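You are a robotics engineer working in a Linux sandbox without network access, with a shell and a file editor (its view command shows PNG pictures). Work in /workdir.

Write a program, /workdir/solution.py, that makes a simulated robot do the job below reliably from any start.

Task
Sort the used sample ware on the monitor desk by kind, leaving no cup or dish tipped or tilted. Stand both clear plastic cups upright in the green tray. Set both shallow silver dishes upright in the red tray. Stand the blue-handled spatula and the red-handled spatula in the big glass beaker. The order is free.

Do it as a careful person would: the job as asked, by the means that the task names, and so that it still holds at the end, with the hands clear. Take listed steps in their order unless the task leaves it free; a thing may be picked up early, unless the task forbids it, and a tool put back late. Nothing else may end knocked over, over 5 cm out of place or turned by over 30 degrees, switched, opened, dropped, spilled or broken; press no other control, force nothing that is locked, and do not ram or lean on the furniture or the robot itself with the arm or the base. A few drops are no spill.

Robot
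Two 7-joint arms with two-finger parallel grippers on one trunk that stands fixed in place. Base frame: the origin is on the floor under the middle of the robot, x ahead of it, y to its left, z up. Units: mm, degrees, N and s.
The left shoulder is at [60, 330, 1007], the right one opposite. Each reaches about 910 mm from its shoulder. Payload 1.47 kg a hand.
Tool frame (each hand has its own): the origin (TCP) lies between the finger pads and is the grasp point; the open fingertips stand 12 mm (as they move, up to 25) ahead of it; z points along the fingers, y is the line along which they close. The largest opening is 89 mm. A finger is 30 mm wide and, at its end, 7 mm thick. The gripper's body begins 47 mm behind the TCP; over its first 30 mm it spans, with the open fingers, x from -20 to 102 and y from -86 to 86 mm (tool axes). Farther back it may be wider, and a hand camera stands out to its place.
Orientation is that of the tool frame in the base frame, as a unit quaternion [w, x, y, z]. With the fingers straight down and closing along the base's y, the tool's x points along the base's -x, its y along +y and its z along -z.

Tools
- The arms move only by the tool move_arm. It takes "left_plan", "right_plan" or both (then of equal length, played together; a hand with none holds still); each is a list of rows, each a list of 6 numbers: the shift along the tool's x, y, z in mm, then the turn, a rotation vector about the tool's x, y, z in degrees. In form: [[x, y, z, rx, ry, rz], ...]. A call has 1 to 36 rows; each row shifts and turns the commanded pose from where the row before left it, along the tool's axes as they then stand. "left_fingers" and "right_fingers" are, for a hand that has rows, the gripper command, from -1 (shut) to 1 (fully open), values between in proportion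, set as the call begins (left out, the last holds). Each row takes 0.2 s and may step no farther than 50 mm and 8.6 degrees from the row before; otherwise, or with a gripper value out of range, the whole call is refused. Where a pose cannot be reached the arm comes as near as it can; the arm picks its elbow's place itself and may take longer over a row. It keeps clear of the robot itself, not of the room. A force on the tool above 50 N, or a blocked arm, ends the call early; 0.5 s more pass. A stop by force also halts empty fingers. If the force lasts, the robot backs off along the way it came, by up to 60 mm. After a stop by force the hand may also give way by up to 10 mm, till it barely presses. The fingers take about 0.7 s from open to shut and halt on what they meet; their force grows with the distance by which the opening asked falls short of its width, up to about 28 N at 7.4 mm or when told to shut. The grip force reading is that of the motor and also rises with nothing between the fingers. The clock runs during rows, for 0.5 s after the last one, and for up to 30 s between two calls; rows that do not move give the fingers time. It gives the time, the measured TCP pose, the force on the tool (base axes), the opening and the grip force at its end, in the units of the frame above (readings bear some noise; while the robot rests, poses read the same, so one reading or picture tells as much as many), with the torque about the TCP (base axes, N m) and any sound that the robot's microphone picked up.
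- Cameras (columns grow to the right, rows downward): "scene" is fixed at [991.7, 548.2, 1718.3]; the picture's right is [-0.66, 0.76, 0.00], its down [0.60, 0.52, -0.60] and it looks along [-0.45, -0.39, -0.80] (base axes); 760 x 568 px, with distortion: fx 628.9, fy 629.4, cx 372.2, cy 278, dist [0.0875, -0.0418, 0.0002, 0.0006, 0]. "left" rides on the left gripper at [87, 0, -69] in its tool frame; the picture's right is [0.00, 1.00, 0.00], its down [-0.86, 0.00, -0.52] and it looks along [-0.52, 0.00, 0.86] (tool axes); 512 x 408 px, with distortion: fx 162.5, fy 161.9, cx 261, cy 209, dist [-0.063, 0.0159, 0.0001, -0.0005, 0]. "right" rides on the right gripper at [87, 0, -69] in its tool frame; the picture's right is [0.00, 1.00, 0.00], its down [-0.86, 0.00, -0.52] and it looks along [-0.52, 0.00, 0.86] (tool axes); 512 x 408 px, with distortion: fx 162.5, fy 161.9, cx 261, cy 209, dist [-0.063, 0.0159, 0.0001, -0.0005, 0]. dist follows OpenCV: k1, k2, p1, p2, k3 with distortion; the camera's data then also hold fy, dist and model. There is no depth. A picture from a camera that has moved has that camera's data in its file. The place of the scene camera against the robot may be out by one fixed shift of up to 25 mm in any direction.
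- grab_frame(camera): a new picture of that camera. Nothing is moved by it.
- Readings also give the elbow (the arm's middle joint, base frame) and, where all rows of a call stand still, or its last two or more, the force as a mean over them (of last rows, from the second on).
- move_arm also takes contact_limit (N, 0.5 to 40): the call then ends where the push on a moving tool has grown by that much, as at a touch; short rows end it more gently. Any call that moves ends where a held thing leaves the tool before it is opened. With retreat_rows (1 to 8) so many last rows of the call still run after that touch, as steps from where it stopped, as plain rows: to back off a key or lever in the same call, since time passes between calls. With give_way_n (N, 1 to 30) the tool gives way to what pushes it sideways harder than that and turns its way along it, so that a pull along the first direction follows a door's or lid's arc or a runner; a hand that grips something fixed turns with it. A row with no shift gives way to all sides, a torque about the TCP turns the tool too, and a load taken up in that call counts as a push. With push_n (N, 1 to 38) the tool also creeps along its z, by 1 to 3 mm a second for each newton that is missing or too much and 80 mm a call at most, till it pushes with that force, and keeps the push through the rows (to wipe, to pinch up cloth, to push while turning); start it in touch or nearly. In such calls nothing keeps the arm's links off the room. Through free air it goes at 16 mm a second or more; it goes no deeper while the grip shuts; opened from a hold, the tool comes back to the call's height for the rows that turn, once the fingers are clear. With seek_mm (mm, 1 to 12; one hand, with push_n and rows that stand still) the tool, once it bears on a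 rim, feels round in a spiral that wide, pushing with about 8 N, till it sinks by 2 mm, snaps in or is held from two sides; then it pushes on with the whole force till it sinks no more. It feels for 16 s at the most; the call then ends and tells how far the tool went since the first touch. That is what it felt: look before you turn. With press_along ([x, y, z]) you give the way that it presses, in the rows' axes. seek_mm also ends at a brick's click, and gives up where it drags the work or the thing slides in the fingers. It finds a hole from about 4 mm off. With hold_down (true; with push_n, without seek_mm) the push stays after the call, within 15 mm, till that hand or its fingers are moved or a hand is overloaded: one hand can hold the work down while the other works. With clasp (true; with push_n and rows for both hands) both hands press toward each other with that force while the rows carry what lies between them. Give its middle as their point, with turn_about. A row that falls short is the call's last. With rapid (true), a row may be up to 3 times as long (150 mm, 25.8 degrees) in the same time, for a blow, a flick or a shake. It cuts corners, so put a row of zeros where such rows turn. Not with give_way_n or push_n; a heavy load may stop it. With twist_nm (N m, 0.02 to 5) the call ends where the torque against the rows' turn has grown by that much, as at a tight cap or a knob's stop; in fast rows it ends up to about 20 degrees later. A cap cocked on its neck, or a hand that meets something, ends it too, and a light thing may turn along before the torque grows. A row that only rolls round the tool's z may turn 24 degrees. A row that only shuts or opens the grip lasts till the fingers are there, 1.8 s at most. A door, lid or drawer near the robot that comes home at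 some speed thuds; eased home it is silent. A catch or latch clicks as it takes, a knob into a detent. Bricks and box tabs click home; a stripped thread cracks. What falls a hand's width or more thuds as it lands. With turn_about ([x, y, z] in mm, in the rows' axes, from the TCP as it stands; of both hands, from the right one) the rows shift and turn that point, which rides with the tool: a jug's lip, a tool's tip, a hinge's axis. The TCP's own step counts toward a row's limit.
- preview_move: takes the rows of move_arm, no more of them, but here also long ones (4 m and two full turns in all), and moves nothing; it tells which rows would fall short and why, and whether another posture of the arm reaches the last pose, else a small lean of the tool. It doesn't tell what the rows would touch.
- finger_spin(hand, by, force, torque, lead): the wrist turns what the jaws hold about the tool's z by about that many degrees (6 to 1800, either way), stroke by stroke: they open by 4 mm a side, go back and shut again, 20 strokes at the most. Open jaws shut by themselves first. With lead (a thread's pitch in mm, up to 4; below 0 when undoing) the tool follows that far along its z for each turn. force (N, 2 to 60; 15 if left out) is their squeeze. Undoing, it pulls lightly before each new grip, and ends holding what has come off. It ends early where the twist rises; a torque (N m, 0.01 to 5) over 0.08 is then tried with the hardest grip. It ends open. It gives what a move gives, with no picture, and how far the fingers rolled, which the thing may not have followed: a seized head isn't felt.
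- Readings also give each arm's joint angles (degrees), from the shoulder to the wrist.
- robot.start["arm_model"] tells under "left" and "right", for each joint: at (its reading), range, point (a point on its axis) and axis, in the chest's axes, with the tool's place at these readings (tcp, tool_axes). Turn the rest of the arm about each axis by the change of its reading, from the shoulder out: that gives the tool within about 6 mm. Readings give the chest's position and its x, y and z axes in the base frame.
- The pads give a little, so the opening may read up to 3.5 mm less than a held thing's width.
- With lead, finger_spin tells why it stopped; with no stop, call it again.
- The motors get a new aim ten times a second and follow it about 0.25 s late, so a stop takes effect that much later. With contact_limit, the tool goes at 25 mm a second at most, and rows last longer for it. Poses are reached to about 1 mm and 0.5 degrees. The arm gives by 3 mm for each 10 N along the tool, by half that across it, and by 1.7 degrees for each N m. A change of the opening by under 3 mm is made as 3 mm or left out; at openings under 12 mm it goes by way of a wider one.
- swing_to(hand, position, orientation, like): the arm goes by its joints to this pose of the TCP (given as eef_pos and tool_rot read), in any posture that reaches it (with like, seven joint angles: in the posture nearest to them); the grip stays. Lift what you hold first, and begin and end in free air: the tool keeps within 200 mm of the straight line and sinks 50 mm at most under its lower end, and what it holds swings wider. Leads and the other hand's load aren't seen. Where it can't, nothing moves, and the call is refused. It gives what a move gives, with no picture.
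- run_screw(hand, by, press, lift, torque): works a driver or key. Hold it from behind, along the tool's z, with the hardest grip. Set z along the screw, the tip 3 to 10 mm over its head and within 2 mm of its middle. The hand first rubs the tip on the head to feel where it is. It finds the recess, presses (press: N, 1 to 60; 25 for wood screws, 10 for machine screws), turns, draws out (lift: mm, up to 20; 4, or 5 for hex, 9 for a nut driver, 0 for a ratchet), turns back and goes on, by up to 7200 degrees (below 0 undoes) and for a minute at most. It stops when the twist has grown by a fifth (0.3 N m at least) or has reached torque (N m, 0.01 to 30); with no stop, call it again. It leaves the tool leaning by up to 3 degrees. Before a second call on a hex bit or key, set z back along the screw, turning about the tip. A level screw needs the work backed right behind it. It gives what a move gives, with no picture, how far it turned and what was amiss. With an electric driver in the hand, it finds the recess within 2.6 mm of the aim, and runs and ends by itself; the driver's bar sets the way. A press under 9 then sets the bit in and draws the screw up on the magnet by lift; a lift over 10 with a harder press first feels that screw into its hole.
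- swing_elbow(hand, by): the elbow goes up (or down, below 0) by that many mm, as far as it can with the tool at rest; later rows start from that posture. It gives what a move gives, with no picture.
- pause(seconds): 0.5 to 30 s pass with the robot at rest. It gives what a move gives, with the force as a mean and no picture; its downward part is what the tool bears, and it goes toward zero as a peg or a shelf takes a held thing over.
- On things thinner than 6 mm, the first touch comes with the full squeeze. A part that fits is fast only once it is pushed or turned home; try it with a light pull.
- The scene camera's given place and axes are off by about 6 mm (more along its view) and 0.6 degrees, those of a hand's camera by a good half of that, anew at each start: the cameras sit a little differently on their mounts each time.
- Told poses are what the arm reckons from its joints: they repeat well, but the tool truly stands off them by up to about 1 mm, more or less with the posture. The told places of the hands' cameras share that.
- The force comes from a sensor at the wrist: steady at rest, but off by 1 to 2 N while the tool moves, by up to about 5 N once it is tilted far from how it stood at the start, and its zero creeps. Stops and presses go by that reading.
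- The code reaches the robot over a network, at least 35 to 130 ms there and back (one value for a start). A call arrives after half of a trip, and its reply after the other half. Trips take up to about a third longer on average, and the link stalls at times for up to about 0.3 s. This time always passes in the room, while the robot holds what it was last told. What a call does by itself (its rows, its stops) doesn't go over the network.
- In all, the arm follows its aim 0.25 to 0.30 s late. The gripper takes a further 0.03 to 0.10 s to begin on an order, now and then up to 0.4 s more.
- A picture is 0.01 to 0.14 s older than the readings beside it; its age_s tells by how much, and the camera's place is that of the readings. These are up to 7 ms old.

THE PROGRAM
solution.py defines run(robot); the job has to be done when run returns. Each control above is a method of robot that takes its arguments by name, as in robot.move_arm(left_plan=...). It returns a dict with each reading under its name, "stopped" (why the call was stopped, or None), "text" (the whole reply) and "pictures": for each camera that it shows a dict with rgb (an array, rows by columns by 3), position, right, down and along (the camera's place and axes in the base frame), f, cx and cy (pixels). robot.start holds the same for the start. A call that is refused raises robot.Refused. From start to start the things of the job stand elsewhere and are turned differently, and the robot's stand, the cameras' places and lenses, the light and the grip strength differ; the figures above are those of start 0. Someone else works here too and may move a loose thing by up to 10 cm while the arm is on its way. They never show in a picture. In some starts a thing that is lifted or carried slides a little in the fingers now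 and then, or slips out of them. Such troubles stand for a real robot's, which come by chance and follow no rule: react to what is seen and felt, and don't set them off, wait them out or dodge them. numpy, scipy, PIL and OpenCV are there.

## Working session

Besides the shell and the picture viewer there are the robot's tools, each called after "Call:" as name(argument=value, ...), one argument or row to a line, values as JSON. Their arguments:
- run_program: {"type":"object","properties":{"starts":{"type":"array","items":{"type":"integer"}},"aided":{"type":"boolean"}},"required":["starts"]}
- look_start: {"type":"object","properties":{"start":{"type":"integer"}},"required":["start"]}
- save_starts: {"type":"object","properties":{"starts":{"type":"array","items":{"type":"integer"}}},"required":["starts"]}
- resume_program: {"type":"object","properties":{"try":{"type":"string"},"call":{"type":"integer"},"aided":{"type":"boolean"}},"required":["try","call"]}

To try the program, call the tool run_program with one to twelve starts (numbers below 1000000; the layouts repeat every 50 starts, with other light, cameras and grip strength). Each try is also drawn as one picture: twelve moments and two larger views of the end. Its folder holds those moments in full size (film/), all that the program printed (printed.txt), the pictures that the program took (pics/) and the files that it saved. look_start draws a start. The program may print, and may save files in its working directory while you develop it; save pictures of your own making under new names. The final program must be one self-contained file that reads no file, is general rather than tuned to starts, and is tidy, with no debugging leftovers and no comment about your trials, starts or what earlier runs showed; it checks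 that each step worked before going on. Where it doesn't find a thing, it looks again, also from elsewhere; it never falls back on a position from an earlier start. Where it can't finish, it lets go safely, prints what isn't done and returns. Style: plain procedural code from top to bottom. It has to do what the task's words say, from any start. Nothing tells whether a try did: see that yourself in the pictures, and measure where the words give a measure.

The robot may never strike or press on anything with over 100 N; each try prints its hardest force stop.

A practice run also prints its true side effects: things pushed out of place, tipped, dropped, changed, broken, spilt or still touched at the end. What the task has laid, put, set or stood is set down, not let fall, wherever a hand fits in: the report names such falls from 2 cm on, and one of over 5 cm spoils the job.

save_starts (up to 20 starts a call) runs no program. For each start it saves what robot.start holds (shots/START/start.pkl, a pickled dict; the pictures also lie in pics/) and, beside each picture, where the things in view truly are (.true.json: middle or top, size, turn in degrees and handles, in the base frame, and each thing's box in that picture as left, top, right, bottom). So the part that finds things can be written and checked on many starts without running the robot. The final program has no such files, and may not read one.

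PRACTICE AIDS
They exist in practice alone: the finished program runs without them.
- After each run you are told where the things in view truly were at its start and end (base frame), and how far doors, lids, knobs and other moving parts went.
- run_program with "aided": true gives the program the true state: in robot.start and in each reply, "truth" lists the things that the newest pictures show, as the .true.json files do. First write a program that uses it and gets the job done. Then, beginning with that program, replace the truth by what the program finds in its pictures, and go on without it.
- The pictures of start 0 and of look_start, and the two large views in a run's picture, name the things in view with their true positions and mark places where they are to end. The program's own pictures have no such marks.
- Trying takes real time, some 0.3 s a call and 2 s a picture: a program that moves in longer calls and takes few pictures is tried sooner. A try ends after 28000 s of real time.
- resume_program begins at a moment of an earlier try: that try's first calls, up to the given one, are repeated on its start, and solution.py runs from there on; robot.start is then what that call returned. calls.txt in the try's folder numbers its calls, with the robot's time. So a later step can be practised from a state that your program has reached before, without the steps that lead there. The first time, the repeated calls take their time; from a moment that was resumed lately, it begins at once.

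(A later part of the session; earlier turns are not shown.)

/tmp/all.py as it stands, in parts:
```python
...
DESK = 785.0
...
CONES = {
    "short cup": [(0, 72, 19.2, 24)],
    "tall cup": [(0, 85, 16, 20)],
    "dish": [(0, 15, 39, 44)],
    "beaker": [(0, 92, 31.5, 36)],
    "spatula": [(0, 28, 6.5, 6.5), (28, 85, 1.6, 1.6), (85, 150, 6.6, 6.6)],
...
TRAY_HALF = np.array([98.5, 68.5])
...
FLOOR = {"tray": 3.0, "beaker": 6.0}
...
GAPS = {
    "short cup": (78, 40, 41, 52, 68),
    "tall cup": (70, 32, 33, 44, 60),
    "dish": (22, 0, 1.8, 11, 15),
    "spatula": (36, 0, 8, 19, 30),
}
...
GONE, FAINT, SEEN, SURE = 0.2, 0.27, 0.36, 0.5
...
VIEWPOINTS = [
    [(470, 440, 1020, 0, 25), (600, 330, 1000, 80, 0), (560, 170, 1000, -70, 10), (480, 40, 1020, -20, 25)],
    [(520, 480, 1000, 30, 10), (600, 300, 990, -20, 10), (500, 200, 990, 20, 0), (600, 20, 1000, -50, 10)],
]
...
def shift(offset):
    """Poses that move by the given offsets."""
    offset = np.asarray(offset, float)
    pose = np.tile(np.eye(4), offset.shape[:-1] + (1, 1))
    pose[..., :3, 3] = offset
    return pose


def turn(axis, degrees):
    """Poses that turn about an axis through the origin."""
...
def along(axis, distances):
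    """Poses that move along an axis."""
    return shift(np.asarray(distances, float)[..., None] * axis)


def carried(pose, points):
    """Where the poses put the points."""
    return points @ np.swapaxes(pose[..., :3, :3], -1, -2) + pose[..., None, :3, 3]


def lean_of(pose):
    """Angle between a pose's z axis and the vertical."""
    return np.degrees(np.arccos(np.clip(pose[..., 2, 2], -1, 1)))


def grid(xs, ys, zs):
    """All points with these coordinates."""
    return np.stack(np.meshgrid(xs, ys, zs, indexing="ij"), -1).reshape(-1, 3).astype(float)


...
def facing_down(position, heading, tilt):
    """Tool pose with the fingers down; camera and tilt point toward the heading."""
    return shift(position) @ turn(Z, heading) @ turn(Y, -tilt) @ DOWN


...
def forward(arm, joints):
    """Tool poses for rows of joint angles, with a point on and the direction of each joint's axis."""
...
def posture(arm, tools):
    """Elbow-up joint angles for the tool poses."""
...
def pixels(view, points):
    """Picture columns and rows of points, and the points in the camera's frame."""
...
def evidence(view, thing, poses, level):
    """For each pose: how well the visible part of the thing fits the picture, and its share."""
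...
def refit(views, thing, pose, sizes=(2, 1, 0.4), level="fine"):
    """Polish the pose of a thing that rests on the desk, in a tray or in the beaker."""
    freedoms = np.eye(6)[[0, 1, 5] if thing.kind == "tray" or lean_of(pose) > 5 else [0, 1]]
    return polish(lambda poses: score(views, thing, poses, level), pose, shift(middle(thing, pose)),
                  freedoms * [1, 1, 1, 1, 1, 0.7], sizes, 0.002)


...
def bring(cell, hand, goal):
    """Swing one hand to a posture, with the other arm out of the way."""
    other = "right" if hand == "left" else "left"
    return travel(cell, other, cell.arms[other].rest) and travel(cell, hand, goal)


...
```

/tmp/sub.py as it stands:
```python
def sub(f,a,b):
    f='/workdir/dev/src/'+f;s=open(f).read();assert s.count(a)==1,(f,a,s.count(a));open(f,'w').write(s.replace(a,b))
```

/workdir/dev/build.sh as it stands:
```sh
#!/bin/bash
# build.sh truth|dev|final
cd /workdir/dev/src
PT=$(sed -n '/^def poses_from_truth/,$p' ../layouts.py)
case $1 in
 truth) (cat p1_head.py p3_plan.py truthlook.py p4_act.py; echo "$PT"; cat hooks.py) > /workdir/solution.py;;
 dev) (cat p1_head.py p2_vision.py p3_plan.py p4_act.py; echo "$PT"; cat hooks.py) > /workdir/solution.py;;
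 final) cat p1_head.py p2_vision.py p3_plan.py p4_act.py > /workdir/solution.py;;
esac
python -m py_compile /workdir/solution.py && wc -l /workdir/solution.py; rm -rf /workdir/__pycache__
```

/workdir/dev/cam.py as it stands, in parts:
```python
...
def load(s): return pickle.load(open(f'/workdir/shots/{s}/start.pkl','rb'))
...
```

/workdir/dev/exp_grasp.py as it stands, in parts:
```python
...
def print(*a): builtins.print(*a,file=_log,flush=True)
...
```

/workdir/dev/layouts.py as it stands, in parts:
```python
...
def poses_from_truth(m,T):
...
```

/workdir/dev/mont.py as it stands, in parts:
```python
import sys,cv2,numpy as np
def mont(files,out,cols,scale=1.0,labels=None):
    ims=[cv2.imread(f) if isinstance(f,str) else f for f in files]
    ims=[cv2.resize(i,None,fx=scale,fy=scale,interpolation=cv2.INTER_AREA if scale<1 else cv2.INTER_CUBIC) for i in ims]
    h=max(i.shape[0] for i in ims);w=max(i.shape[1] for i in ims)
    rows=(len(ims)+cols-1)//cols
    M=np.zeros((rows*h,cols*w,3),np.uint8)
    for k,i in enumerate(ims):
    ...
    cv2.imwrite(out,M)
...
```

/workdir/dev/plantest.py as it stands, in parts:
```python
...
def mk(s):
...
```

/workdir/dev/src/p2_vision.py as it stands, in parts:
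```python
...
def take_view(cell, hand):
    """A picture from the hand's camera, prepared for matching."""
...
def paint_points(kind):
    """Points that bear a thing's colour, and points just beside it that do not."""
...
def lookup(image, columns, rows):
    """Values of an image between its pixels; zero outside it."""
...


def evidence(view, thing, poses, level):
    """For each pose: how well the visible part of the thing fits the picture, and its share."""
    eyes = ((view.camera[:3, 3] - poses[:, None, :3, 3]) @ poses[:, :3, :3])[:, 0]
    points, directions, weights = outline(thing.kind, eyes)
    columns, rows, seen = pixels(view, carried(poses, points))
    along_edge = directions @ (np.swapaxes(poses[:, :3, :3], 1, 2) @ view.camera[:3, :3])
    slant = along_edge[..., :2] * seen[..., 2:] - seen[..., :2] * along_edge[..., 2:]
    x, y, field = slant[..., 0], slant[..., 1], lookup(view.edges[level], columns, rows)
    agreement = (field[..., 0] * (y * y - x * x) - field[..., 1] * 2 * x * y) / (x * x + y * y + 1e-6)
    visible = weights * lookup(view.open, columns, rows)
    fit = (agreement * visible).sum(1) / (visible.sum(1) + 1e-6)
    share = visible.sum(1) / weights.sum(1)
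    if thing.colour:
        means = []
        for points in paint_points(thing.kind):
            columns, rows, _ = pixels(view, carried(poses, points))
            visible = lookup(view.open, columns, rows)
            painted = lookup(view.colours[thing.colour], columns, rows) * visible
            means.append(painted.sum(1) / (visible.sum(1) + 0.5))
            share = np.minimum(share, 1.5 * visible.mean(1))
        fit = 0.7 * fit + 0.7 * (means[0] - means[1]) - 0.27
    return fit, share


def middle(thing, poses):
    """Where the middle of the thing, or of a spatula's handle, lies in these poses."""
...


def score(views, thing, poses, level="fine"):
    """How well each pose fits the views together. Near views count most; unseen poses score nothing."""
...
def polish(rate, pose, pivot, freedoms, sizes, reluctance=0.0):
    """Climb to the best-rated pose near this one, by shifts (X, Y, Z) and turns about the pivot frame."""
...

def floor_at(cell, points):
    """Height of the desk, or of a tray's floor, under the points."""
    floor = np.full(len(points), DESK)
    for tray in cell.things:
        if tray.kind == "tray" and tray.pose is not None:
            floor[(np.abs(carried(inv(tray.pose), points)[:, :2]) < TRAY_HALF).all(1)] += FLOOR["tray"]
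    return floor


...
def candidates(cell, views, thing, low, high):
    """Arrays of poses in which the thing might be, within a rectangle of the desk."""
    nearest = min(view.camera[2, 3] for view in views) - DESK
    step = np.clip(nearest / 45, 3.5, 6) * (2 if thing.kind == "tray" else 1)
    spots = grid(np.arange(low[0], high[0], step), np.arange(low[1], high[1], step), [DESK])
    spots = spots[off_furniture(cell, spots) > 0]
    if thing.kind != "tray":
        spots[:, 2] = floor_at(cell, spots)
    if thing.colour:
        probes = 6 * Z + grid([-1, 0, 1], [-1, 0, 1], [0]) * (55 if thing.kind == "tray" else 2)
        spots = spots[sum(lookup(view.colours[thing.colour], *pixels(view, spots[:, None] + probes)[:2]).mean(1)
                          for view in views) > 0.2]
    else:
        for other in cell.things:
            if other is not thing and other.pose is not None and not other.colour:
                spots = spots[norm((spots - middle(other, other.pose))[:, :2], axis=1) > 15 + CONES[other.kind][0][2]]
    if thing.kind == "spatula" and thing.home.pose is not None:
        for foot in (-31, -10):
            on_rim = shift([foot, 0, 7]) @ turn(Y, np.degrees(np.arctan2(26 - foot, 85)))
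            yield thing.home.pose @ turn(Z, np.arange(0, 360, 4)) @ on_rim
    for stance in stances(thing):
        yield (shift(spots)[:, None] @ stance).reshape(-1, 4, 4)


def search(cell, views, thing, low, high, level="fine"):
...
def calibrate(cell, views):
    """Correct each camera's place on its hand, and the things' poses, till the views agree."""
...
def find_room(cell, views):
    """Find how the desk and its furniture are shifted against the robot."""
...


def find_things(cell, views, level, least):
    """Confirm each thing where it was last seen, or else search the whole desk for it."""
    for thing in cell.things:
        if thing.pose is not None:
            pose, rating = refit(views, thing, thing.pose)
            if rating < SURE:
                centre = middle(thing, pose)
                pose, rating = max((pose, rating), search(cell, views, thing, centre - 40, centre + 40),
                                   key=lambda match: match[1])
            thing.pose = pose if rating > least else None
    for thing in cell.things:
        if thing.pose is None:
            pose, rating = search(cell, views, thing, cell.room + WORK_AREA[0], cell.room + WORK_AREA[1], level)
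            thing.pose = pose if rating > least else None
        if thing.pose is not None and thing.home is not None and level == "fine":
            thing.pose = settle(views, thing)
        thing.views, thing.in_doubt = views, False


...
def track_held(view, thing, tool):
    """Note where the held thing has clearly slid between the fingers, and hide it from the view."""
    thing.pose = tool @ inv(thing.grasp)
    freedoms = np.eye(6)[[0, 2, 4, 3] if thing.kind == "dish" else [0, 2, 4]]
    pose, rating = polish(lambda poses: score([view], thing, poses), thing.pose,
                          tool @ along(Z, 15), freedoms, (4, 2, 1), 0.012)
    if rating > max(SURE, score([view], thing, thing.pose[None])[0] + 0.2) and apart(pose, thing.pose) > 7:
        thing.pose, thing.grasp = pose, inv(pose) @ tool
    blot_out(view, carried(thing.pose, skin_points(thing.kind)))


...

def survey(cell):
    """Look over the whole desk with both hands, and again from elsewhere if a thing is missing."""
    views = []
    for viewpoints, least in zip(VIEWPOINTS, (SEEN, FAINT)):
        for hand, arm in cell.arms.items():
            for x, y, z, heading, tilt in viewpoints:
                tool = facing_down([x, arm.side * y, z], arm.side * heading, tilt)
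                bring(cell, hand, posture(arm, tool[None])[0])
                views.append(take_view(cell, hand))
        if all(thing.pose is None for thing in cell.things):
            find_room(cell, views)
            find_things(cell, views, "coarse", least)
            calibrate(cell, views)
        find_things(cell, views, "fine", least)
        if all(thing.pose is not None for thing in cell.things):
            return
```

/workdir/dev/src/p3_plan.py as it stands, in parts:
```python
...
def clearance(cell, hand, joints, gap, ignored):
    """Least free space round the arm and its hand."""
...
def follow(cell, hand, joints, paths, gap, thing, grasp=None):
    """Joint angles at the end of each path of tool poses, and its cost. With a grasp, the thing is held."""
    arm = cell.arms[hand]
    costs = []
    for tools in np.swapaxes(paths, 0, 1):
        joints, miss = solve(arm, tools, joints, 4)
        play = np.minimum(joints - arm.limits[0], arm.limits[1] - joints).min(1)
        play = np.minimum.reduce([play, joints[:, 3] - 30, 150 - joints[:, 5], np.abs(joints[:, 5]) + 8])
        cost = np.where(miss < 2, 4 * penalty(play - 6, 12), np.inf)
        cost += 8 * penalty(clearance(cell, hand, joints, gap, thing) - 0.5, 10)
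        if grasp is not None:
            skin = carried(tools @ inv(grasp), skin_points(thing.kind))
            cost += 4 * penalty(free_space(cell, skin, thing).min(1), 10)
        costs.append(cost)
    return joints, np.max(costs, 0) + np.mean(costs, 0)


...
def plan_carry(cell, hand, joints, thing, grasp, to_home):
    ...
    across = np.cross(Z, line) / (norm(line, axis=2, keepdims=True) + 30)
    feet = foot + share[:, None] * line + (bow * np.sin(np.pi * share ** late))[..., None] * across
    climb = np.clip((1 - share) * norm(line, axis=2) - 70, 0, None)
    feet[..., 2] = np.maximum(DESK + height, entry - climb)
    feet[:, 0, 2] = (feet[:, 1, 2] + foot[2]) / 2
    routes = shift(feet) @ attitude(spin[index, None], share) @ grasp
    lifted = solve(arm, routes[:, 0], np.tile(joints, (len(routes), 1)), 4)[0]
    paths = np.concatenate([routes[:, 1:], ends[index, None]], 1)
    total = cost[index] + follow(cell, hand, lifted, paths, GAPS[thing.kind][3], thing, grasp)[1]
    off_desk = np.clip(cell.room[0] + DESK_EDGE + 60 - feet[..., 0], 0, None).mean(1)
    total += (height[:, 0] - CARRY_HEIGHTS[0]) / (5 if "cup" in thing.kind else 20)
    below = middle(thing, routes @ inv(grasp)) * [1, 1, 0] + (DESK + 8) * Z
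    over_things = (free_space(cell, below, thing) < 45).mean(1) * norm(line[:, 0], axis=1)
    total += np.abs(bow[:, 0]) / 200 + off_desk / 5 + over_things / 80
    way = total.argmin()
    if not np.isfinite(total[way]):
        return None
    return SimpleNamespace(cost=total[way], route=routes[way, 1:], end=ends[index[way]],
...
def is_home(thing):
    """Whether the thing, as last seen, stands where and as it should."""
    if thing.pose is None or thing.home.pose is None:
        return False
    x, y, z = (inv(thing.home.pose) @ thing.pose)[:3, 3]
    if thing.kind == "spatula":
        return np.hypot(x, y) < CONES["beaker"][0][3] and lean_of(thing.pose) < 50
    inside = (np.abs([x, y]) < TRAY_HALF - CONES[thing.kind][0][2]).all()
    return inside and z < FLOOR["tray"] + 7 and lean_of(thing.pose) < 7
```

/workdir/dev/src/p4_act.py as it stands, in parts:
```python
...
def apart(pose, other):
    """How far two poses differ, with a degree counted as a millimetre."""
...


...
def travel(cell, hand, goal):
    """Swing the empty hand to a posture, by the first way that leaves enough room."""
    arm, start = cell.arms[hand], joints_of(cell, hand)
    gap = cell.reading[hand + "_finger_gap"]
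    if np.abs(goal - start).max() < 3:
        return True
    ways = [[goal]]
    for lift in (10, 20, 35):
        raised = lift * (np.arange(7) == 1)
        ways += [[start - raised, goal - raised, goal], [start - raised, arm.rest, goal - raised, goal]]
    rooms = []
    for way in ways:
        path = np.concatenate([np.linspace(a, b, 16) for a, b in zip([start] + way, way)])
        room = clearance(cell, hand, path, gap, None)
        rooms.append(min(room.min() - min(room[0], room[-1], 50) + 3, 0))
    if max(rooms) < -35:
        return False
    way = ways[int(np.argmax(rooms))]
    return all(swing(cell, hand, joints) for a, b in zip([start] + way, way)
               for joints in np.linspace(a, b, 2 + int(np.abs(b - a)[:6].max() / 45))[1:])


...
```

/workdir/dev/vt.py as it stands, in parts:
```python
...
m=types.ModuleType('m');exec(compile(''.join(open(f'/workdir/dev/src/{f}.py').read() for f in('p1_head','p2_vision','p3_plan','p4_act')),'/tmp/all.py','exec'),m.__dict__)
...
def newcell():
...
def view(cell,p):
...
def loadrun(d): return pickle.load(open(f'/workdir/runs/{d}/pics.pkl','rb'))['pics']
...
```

```bash
cd /workdir; export OMP_NUM_THREADS=1 OPENBLAS_NUM_THREADS=1; grep -h "< survey" runs/012_start24/log.txt runs/012_start27/log.txt | cut -c1-700; cat > /tmp/e1.py <<'E'
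exec(open('/tmp/sub.py').read())
sub('p2_vision.py','''        for foot in (-31, -10):
            on_rim = shift([foot, 0, 7]) @ turn(Y, np.degrees(np.arctan2(26 - foot, 85)))
            yield thing.home.pose @ turn(Z, np.arange(0, 360, 4)) @ on_rim
''','''        feet = grid(np.arange(-31, 30, 8), np.arange(-24, 25, 8), [7])
        feet = feet[norm(feet, axis=1) < 34]
        hinges = np.cross(Z, 26 * X - feet)
        spans = norm(hinges, axis=1)
        on_rim = shift(feet) @ turn(hinges, np.degrees(np.arctan2(spans, 85)) / spans)
        yield (thing.home.pose @ turn(Z, np.arange(0, 360, 6))[:, None] @ on_rim).reshape(-1, 4, 4)
''')
sub('p2_vision.py','''    thing.pose = tool @ inv(thing.grasp)
    freedoms = np.eye(6)[[0, 2, 4, 3] if thing.kind == "dish" else [0, 2, 4]]
    pose, rating = polish(lambda poses: score([view], thing, poses), thing.pose,
                          tool @ along(Z, 15), freedoms, (4, 2, 1), 0.012)
    if rating > max(SURE, score([view], thing, thing.pose[None])[0] + 0.2) and apart(pose, thing.pose) > 7:
        thing.pose, thing.grasp = pose, inv(pose) @ tool
''','''    thing.pose, pads = tool @ inv(thing.grasp), tool @ along(Z, 17)
    if thing.kind == "spatula":
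        slides, turns = grid(np.arange(-6, 7, 2), np.arange(-3, 4), [-3, 0, 3]), np.arange(-40, 41, 2)
        poses = pads @ shift(slides) @ turn(Y, turns[:, None]) @ inv(pads) @ thing.pose
        ratings = np.array([score([view], thing, some) for some in poses]) - 0.008 * norm(slides[:, ::2], axis=1)
        pose = pads @ turn(Y, turns[ratings.max(1).argmax()]) @ inv(pads) @ thing.pose
        slid = ratings.max() > max(0.45, ratings[np.abs(turns) <= 4].max() + 0.06)
    else:
        freedoms = np.eye(6)[[0, 2, 4, 3] if thing.kind == "dish" else [0, 2, 4]]
        pose, rating = polish(lambda poses: score([view], thing, poses), thing.pose, pads, freedoms, (4, 2, 1), 0.012)
        slid = rating > max(SURE, score([view], thing, thing.pose[None])[0] + 0.2) and apart(pose, thing.pose) > 7
    if slid:
        thing.pose, thing.grasp = pose, inv(pose) @ tool
''')
sub('p4_act.py','''    """Swing the empty hand to a posture, by the first way that leaves enough room."""''','''    """Swing the empty hand to a posture, by a short way that leaves much room."""''')
sub('p4_act.py','''    rooms = []
    for way in ways:
        path = np.concatenate([np.linspace(a, b, 16) for a, b in zip([start] + way, way)])
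        room = clearance(cell, hand, path, gap, None)
        rooms.append(min(room.min() - min(room[0], room[-1], 50) + 3, 0))
    if max(rooms) < -35:
        return False
    way = ways[int(np.argmax(rooms))]
''','''    costs = []
    for way in ways:
        path = np.concatenate([np.linspace(a, b, 24) for a, b in zip([start] + way, way)])
        room = clearance(cell, hand, path, gap, None)
        blocked = room.min() < min(room[0], room[-1], 20) - 25
        costs.append(np.inf if blocked else np.exp(-room / 12).sum() + 0.3 * len(way))
    if np.isinf(min(costs)):
        return False
    way = ways[int(np.argmin(costs))]
''')
sub('p3_plan.py','''    total = cost[index] + follow(cell, hand, lifted, paths, GAPS[thing.kind][3], thing, grasp)[1]
''','''    arrived, total = follow(cell, hand, lifted, paths, GAPS[thing.kind][3], thing, grasp)
    total += cost[index] + np.clip(np.abs(arrived - down[index])[:, 2] - 30, 0, None) / 8
''')
E
python /tmp/e1.py
cat > /tmp/t25.py <<'E'
"replay the final survey of each run with spatulas unknown"
import sys,glob; sys.path.insert(0,'/workdir/dev')
from vt import *
from numpy.linalg import norm,inv
for d in sys.argv[1:]:
    P=loadrun(d);cell=newcell();f=f'/tmp/cal_{d}.pkl'
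    if not os.path.exists(f):
        V=[view(cell,p) for p in P[:8]]
        m.find_room(cell,V);m.find_things(cell,V,'coarse',.36);m.calibrate(cell,V);m.find_things(cell,V,'fine',.36)
        pickle.dump((cell.mounts,cell.room,[t.pose for t in cell.things]),open(f,'wb'))
    cell.mounts,cell.room,poses=pickle.load(open(f,'rb'))
    I=[i for i,p in enumerate(P) if p['tag'].startswith('survey')][-8:]
    V=[view(cell,P[i]) for i in I];T=poses_from_truth(m,[t for i in I for t in P[i]['truth']])[0]
    for t in cell.things: t.pose=None
    t0=time.time();m.find_things(cell,V,'fine',.36);o=[]
    for t in cell.things[2:]:
        if t.pose is None: o.append(t.name+' None');continue
        q=min(T[t.kind],key=lambda q:norm(m.middle(t,q)-m.middle(t,t.pose)))
        o.append(f'{t.name[:3]} r{m.score(V,t,t.pose[None])[0]:.2f} e{norm(m.middle(t,q)-m.middle(t,t.pose)):.0f} l{m.lean_of(t.pose):.0f}/{m.lean_of(q):.0f}'+('' if t.home is None or m.is_home(t) else ' NOTHOME'))
    print(d,' | '.join(o),'%.0fs'%(time.time()-t0),flush=True)
E
(python /tmp/t25.py 012_start24 012_start22 012_start25 012_start26 011_start15 011_start13 > /tmp/o1 &  python /tmp/t25.py 012_start27 012_start28 012_start29 012_start72 011_start19 011_start22 > /tmp/o2; wait); cat /tmp/o1 /tmp/o2
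```

```text
< survey  green tray:(460,285,785 l0) r0.84 e2 red tray:(556,-368,785 l0) r0.97 e0 beaker:(654,290,831 l0) r0.72 e1 tall cup:(598,-82,828 l0) r0.80 e2 short cup:(560,10,821 l0) r0.73 e2 first dish:(470,99,792 l0) r0.68 e1 second dish:(661,-180,792 l0) r0.51 e1 red spatula:(439,-101,791 l90) r0.73 e1 blue spatula:(481,22,791 l90) r0.67 e1 room [-48. -48.   0.] (21s)
< survey  green tray:(460,284,785 l0) r0.78 e2 red tray:(556,-368,785 l0) r0.92 e0 beaker:(654,289,831 l0) r0.70 e1 tall cup:(466,324,830 l0) r0.53 e1 short cup:(453,244,824 l0) r0.39 e3 first dish:(553,-319,796 l0) r0.66 e2 second dish:(560,-413,796 l0) r0.61 e1 red spatula:(439,-104,791 l90) r0.72 e2 blue spatula:(508,53,791 l90) r0.75 e2 room [-48. -48.   0.] (4s)
< survey  green tray:(460,284,785 l0) r0.77 e2 red tray:(556,-368,785 l0) r0.93 e0 beaker:(654,289,831 l0) r0.62 e1 tall cup:(466,324,830 l0) r0.52 e1 short cup:(454,244,824 l0) r0.37 e3 first dish:(553,-319,796 l0) r0.67 e2 second dish:(560,-413,796 l0) r0.62 e1 red spatula:(559,-31,791 l90) r0.78 e85 blue spatula:(666,321,890 l34) r0.69 e1 room [-48. -48.   0.] (6s)
< survey  green tray:(460,284,785 l0) r0.79 e1 red tray:(556,-368,785 l0) r0.92 e0 beaker:(654,289,831 l0) r0.54 e0 tall cup:(466,324,830 l0) r0.53 e1 short cup:(452,245,824 l0) r0.37 e4 first dish:(553,-319,796 l0) r0.66 e2 second dish:(560,-413,796 l0) r0.61 e1 red spatula:(591,-286,794 l90) r0.52 e569 blue spatula:(665,320,890 l34) r0.67 e1 room [-48. -48.   0.] (8s)
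< survey  green tray:(523,348,785 l0) r0.87 e1 red tray:(611,-361,785 l0) r0.95 e1 beaker:(690,358,831 l0) r0.59 e2 tall cup:(630,-42,828 l0) r0.68 e2 short cup:(673,172,821 l0) r0.69 e2 first dish:(518,150,792 l0) r0.65 e2 second dish:(711,-130,792 l0) r0.52 e1 red spatula:(684,78,791 l90) r0.74 e2 blue spatula:(489,-56,791 l90) r0.71 e1 room [0. 0. 0.] (22s)
< survey  green tray:(523,348,785 l0) r0.82 e1 red tray:(611,-361,785 l0) r0.92 e1 beaker:(685,344,831 l0) r0.50 e1 tall cup:(482,343,830 l0) r0.52 e1 short cup:(572,320,824 l0) r0.49 e1 first dish:(587,-320,796 l0) r0.65 e1 second dish:(639,-398,796 l0) r0.59 e1 red spatula:(607,-271,794 l90) r0.49 e597 blue spatula:(695,312,894 l28) r0.61 e4 room [0. 0. 0.] (9s)
012_start24 bea r0.54 e0 l0/0 | tal r0.53 e1 l0/0 | sho r0.37 e4 l0/0 | fir r0.66 e2 l0/0 | sec r0.61 e1 l0/0 | red r0.60 e1 l6/2 | blu r0.63 e1 l34/34 49s
012_start22 bea r0.56 e1 l0/0 | tal r0.62 e1 l0/0 | sho r0.63 e1 l0/0 | fir r0.61 e1 l0/0 | sec r0.56 e3 l0/0 | red r0.51 e2 l34/34 | blu r0.65 e1 l34/34 15s
012_start25 bea r0.46 e1 l0/0 | tal r0.52 e2 l0/0 | sho r0.52 e3 l0/0 | fir r0.62 e1 l0/0 | sec r0.58 e1 l0/0 | red r0.48 e1 l34/34 | blu r0.61 e5 l30/34 15s
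012_start26 bea r0.56 e2 l0/0 | tal r0.54 e0 l0/0 | sho r0.51 e1 l0/0 | fir r0.67 e2 l0/0 | sec r0.65 e1 l0/0 | red r0.64 e1 l33/34 | blu r0.52 e5 l34/33 10s
011_start15 bea r0.65 e0 l0/0 | tal r0.52 e1 l0/0 | sho r0.61 e2 l0/0 | fir r0.74 e2 l0/0 | sec r0.67 e3 l0/0 | red r0.63 e1 l22/21 | blu r0.56 e3 l16/16 12s
011_start13 bea r0.54 e3 l0/0 | tal r0.56 e3 l0/0 | sho r0.64 e1 l0/0 | fir r0.72 e2 l0/0 | sec r0.59 e2 l0/0 | red r0.64 e4 l30/34 | blu r0.46 e4 l34/33 16s
012_start27 bea r0.50 e1 l0/0 | tal r0.52 e1 l0/0 | sho r0.49 e1 l0/0 | fir r0.64 e1 l0/0 | sec r0.58 e2 l0/0 | red r0.40 e597 l90/34 NOTHOME | blu r0.61 e3 l31/34 53s
012_start28 bea r0.53 e1 l0/0 | tal r0.41 e107 l87/0 NOTHOME | sho r0.58 e4 l5/0 | fir r0.69 e1 l0/0 | sec r0.59 e1 l0/0 | red r0.62 e1 l34/34 | blu r0.67 e2 l34/34 89s
012_start29 bea r0.47 e2 l0/0 | tal r0.59 e1 l0/0 | sho r0.54 e1 l0/0 | fir r0.61 e2 l0/0 | sec r0.56 e1 l0/0 | red r0.45 e1 l34/34 | blu r0.55 e2 l34/33 15s
012_start72 bea r0.52 e1 l0/0 | tal r0.62 e0 l0/0 | sho r0.60 e1 l0/0 | fir r0.64 e2 l0/0 | sec r0.56 e2 l0/0 | red r0.61 e3 l34/33 | blu r0.65 e2 l34/34 14s
011_start19 bea r0.48 e2 l0/0 | tal r0.50 e1 l0/0 | sho r0.42 e2 l0/0 | fir r0.65 e1 l0/0 | sec r0.62 e1 l0/0 | red r0.44 e3 l34/34 | blu r0.63 e2 l30/32 63s
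011_start22 bea r0.68 e2 l0/0 | tal r0.56 e1 l0/0 | sho r0.58 e1 l0/0 | fir r0.62 e1 l0/0 | sec r0.71 e1 l15/14 NOTHOME | red r0.67 e4 l34/34 | blue spatula None 11s
```

```bash
cd /workdir; export OMP_NUM_THREADS=1 OPENBLAS_NUM_THREADS=1; cat > /tmp/t26.py <<'E'
import sys,glob; sys.path.insert(0,'/workdir/dev')
from vt import *
from numpy.linalg import norm,inv
rows=[]
for d,kind,name in (('012_start27','spatula','red spatula'),('012_start28','tall cup','tall cup')):
    P=loadrun(d);cell=newcell();cell.mounts,cell.room,poses=pickle.load(open(f'/tmp/cal_{d}.pkl','rb'))
    I=[i for i,p in enumerate(P) if p['tag'].startswith('survey')][-8:]
    V=[view(cell,P[i]) for i in I];T=poses_from_truth(m,[t for i in I for t in P[i]['truth']])[0]
    t=[t for t in cell.things if t.name==name][0]
    L=[(m.refit(V,t,q)) for q in T[kind][:2]];q,r=max(L,key=lambda x:x[1])
    print(d,r,q[:3,3],m.lean_of(q),[np.round([100*x[0] for x in m.evidence(v,t,q[None],'fine')]) for v in V])
    ims=[]
    for v in V[:4]:
        u,w,_=m.pixels(v,m.middle(t,q)[None]);u=int(np.clip(u[0],60,450));w=int(np.clip(w[0],60,340))
        ims.append(cv2.resize(v.rgb[w-60:w+60,u-60:u+60,::-1],None,fx=3,fy=3,interpolation=cv2.INTER_CUBIC))
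    rows.append(np.hstack(ims))
cv2.imwrite('/tmp/a.png',np.vstack(rows))
E
python /tmp/t26.py
```

```text
012_start27 0.35536688080397555 [681.8 374.  791.2] 27.00000000000001 [array([ 63., 100.]), array([ 59., 100.]), array([  1., 100.]), array([ 7., 83.]), array([-27.,   0.]), array([-27.,   0.]), array([-27.,   0.]), array([-13.,   0.])]
012_start28 0.3681672420196723 [546.  578.  788.1] 0.0 [array([ 41., 100.]), array([0., 0.]), array([0., 0.]), array([34., 39.]), array([0., 0.]), array([0., 0.]), array([0., 0.]), array([0., 0.])]
```

View /tmp/a.png

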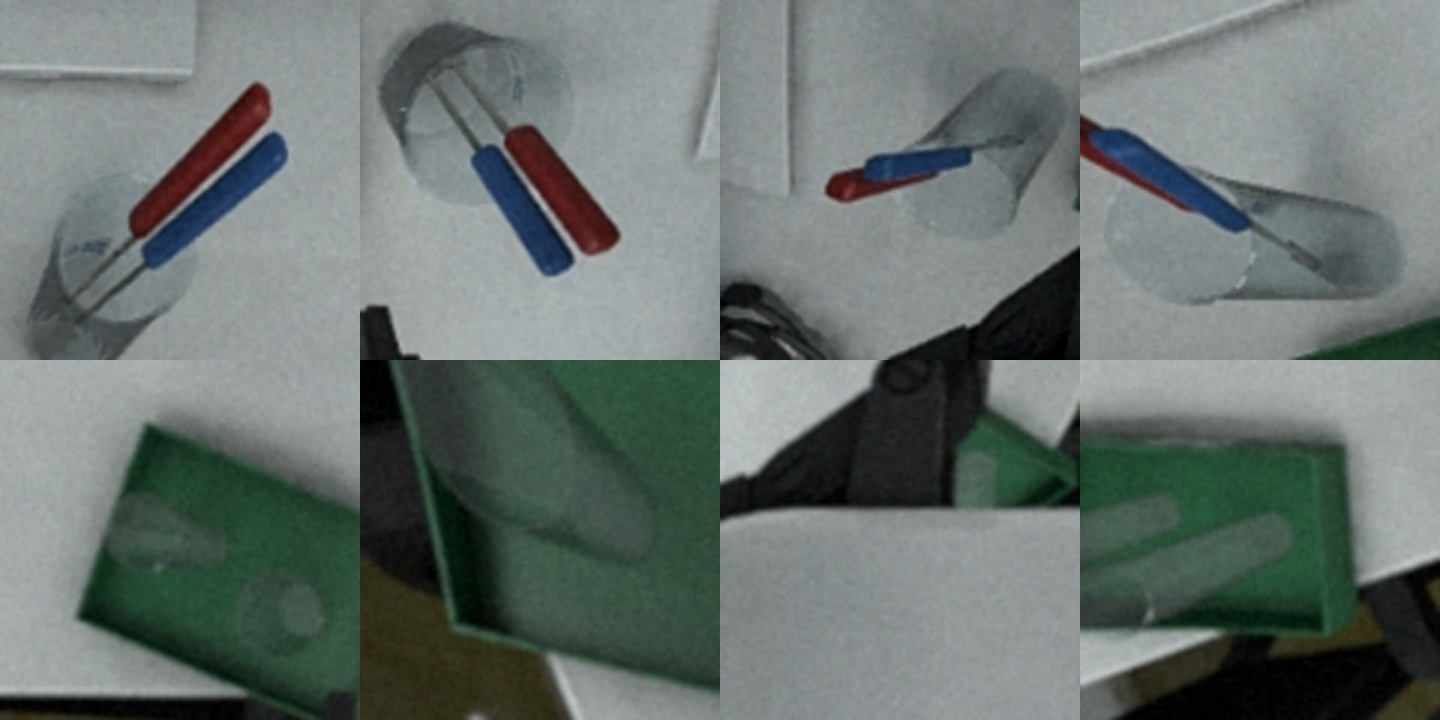

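```bash
cd /workdir; export OMP_NUM_THREADS=1 OPENBLAS_NUM_THREADS=1; cat > /tmp/e2.py <<'E'
exec(open('/tmp/sub.py').read())
sub('p2_vision.py','''        means = []
        for points in paint_points(thing.kind):
            columns, rows, _ = pixels(view, carried(poses, points))
            visible = lookup(view.open, columns, rows)
''','''        means = []
        unhidden = view.open * (1 - view.colours["red" if thing.colour == "blue" else "blue"])
        for points, mask in zip(paint_points(thing.kind), (unhidden, view.open)):
            columns, rows, _ = pixels(view, carried(poses, points))
            visible = lookup(mask, columns, rows)
''')
sub('p2_vision.py','''def floor_at(cell, points):
    """Height of the desk, or of a tray's floor, under the points."""
    floor = np.full(len(points), DESK)
    for tray in cell.things:
        if tray.kind == "tray" and tray.pose is not None:
            floor[(np.abs(carried(inv(tray.pose), points)[:, :2]) < TRAY_HALF).all(1)] += FLOOR["tray"]
    return floor
''','''def over_tray(tray, points, margin=0.0):
    """Which points lie over the tray, or within a margin round it."""
    return (np.abs(carried(inv(tray.pose), points)[:, :2]) < TRAY_HALF + margin).all(1)
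''')
sub('p2_vision.py','''    if thing.kind != "tray":
        spots[:, 2] = floor_at(cell, spots)
    if thing.colour:
''','''    for other in cell.things:
        if thing.kind == "tray" or other is thing or other.pose is None:
            continue
        if other.kind == "tray" and other.colour == thing.colour:
            spots = spots[~over_tray(other, spots, 12)]
        elif other.kind == "tray":
            spots[over_tray(other, spots), 2] += FLOOR["tray"]
        elif not thing.colour and not other.colour:
            spots = spots[norm((spots - middle(other, other.pose))[:, :2], axis=1) > 15 + CONES[other.kind][0][2]]
    if thing.colour:
''')
sub('p2_vision.py','''    else:
        for other in cell.things:
            if other is not thing and other.pose is not None and not other.colour:
                spots = spots[norm((spots - middle(other, other.pose))[:, :2], axis=1) > 15 + CONES[other.kind][0][2]]
    if thing.kind == "spatula" and''','''    if thing.kind == "spatula" and''')
sub('p2_vision.py','''            thing.pose = pose if rating > least else None
    for thing in cell.things:
        if thing.pose is None:''','''            thing.pose = pose if rating > (least if thing.in_doubt else FAINT) else None
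    for thing in cell.things:
        if thing.pose is None:''')
sub('p2_vision.py','''        thing.views, thing.in_doubt = views, False
''','''        thing.views, thing.in_doubt = views, level == "coarse"
''')
sub('p2_vision.py','''def survey(cell):
    """Look over the whole desk with both hands, and again from elsewhere if a thing is missing."""
    views = []
    for viewpoints, least in zip(VIEWPOINTS, (SEEN, FAINT)):
        for hand, arm in cell.arms.items():
            for x, y, z, heading, tilt in viewpoints:
                tool = facing_down([x, arm.side * y, z], arm.side * heading, tilt)
                bring(cell, hand, posture(arm, tool[None])[0])
                views.append(take_view(cell, hand))
''','''def close_ups(cell, hand):
    """Postures from which the hand's camera looks down into the trays and the beaker on its side."""
    arm, postures = cell.arms[hand], []
    for thing in cell.things:
        if thing.home is None and thing.pose is not None and arm.side * thing.pose[1, 3] > 0:
            tools = facing_down(thing.pose[:3, 3] + 200 * Z, np.arange(-90, 91, 30), 0) @ along(X, -80)
            joints, cost = follow(cell, hand, posture(arm, tools), tools[:, None], 89, None)
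            postures += [joints[cost.argmin()]] * bool(cost.min() < 2)
    return postures


def survey(cell):
    """Look over the whole desk with both hands, and again from elsewhere if a thing is missing."""
    views = []
    for viewpoints, least in zip(VIEWPOINTS, (SEEN, FAINT)):
        for hand, arm in cell.arms.items():
            tools = [facing_down([x, arm.side * y, z], arm.side * heading, tilt)
                     for x, y, z, heading, tilt in viewpoints]
            for joints in close_ups(cell, hand) + list(posture(arm, np.array(tools))):
                bring(cell, hand, joints)
                views.append(take_view(cell, hand))
''')
sub('p3_plan.py','''    inside = (np.abs([x, y]) < TRAY_HALF - CONES[thing.kind][0][2]).all()
''','''    inside = over_tray(thing.home, thing.pose[None, :3, 3], -CONES[thing.kind][0][2])[0]
''')
E
python /tmp/e2.py; grep -n "floor_at" dev/src/*.py
cat > /tmp/t27.py <<'E'
import sys; sys.path.insert(0,'/workdir/dev')
from plantest import *
for s in range(30):
    try: cell=mk(s)
    except FileNotFoundError: continue
    o=[]
    for h in m.SIDE:
        for q in m.close_ups(cell,h): o.append(f'{h[0]} {m.forward(cell.arms[h],q[None])[0][0][:3,3]} c{m.clearance(cell,h,q[None],89,None)[0]:.0f} j7 {q[6]:.0f}')
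    print(s,[t.pose is not None for t in cell.things[:3]].count(True),*o,sep=' | ')
E
python /tmp/t27.py;  (python /tmp/t25.py 012_start24 012_start22 012_start25 011_start13 > /tmp/o1 &  python /tmp/t25.py 012_start27 012_start29 011_start19 011_start22 > /tmp/o2; wait); cat /tmp/o1 /tmp/o2
```

```text
0 | 3 | l [557. 490. 985.] c146 j7 6 | l [517. 225. 985.] c107 j7 103 | r [ 547. -256.  985.] c166 j7 98
1 | 3 | l [598. 356. 985.] c110 j7 -8 | r [ 526. -331.  985.] c131 j7 90
2 | 3 | l [565. 375. 985.] c155 j7 22 | r [ 500. -276.  985.] c157 j7 98
3 | 3 | l [551. 464. 985.] c165 j7 10 | l [676. 187. 985.] c32 j7 9 | r [ 517. -212.  985.] c166 j7 104
4 | 3 | l [548. 484. 985.] c130 j7 -83 | l [660. 233. 985.] c48 j7 4 | r [ 573. -399.  985.] c131 j7 -12
5 | 3 | l [541. 527. 985.] c145 j7 -90 | r [ 585. -289.  985.] c158 j7 92
6 | 3 | l [529. 460. 985.] c155 j7 -107 | l [663. 380. 985.] c45 j7 -15 | r [ 558. -298.  985.] c159 j7 62
7 | 3 | l [547. 302. 985.] c130 j7 92 | l [635. 348. 985.] c73 j7 -9 | r [ 586. -310.  985.] c133 j7 -1
8 | 3 | l [501. 588. 985.] c103 j7 -68 | r [ 583. -372.  985.] c80 j7 -9
9 | 3 | l [551. 424. 985.] c161 j7 -44 | l [480. 119. 985.] c107 j7 117 | r [ 499. -441.  985.] c94 j7 -102
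10 | 3 | l [567. 357. 985.] c146 j7 24 | l [610. 205. 985.] c98 j7 10 | r [ 558. -424.  985.] c121 j7 -44
11 | 3 | l [534. 423. 985.] c158 j7 -102 | l [650. 343. 985.] c58 j7 -9 | r [ 593. -331.  985.] c114 j7 -4
12 | 3 | l [547. 514. 985.] c136 j7 -88 | l [627. 225. 985.] c81 j7 7 | r [ 585. -345.  985.] c154 j7 85
13 | 3 | l [552. 331. 985.] c162 j7 89 | l [681. 407. 985.] c27 j7 -20 | r [ 564. -230.  985.] c166 j7 100
14 | 3 | l [542. 490. 985.] c142 j7 -83 | l [664. 173. 985.] c44 j7 11 | r [ 567. -355.  985.] c152 j7 55
15 | 3 | l [619. 379. 985.] c89 j7 -12 | l [512. 176. 985.] c107 j7 109 | r [ 537. -263.  985.] c166 j7 98
16 | 3 | l [525. 354. 985.] c155 j7 88 | l [627. 226. 985.] c81 j7 7 | r [ 562. -280.  985.] c131 j7 94
17 | 3 | l [583. 393. 985.] c150 j7 78 | l [681. 187. 985.] c39 j7 -21 | r [ 544. -302.  985.] c151 j7 93
18 | 3 | l [505. 448. 985.] c111 j7 -103 | l [597. 431. 985.] c107 j7 -18 | r [ 582. -327.  985.] c165 j7 87
19 | 3 | l [562. 225. 985.] c147 j7 101 | l [653. 320. 985.] c55 j7 -6 | r [ 526. -351.  985.] c131 j7 88
20 | 3 | l [646. 446. 985.] c62 j7 -24 | l [659. 217. 985.] c49 j7 6 | r [ 525. -263.  985.] c166 j7 98
21 | 3 | l [523. 444. 985.] c160 j7 -104 | r [ 549. -304.  985.] c150 j7 92
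22 | 3 | l [574. 354. 985.] c118 j7 54 | l [644. 211. 985.] c26 j7 -22 | r [ 567. -303.  985.] c76 j7 61
23 | 3 | l [522. 354. 985.] c166 j7 88 | r [ 600. -326.  985.] c161 j7 -4
24 | 3 | l [459. 205. 985.] c159 j7 108 | l [574. 290. 985.] c84 j7 2 | r [ 556. -288.  985.] c75 j7 94
25 | 3 | l [523. 414. 985.] c114 j7 -100 | l [659. 361. 985.] c49 j7 -12 | r [ 548. -371.  985.] c131 j7 84
26 | 3 | l [562. 334. 985.] c166 j7 88 | r [ 529. -239.  985.] c166 j7 101
27 | 3 | l [522. 427. 985.] c135 j7 -102 | l [609. 360. 985.] c99 j7 -9 | r [ 570. -292.  985.] c163 j7 62
28 | 3 | l [522. 467. 985.] c145 j7 72 | l [669. 257. 985.] c39 j7 1 | r [ 553. -276.  985.] c166 j7 95
29 | 3 | l [542. 378. 985.] c155 j7 83 | l [672. 367. 985.] c36 j7 -14 | r [ 510. -230.  985.] c166 j7 103
012_start24 bea r0.54 e0 l0/0 | tal r0.53 e1 l0/0 | sho r0.37 e4 l0/0 | fir r0.66 e2 l0/0 | sec r0.61 e1 l0/0 | red r0.60 e1 l6/2 | blu r0.63 e1 l34/34 54s
012_start22 bea r0.56 e1 l0/0 | tal r0.62 e1 l0/0 | sho r0.63 e1 l0/0 | fir r0.61 e1 l0/0 | sec r0.56 e3 l0/0 | red r0.51 e2 l34/34 | blu r0.65 e1 l34/34 10s
012_start25 bea r0.46 e1 l0/0 | tal r0.52 e2 l0/0 | sho r0.52 e3 l0/0 | fir r0.62 e1 l0/0 | sec r0.58 e1 l0/0 | red r0.48 e1 l34/34 | blu r0.61 e5 l30/34 11s
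011_start13 bea r0.54 e3 l0/0 | tal r0.56 e3 l0/0 | sho r0.64 e1 l0/0 | fir r0.72 e2 l0/0 | sec r0.59 e2 l0/0 | red r0.64 e4 l30/34 | blu r0.46 e4 l34/33 11s
012_start27 bea r0.50 e1 l0/0 | tal r0.52 e1 l0/0 | sho r0.49 e1 l0/0 | fir r0.64 e1 l0/0 | sec r0.58 e2 l0/0 | red r0.58 e7 l31/27 | blu r0.61 e3 l31/34 52s
012_start29 bea r0.47 e2 l0/0 | tal r0.59 e1 l0/0 | sho r0.54 e1 l0/0 | fir r0.61 e2 l0/0 | sec r0.56 e1 l0/0 | red r0.45 e1 l34/34 | blu r0.55 e2 l34/33 11s
011_start19 bea r0.48 e2 l0/0 | tal r0.50 e1 l0/0 | sho r0.42 e2 l0/0 | fir r0.65 e1 l0/0 | sec r0.62 e1 l0/0 | red r0.44 e3 l34/34 | blu r0.63 e2 l30/32 48s
011_start22 bea r0.68 e2 l0/0 | tal r0.56 e1 l0/0 | sho r0.58 e1 l0/0 | fir r0.62 e1 l0/0 | sec r0.71 e1 l15/14 NOTHOME | red r0.67 e4 l34/34 | blue spatula None 10s
```

```bash
cd /workdir; dev/build.sh dev; cp -r dev/src dev/src_013
```

```text
1169 /workdir/solution.py
```

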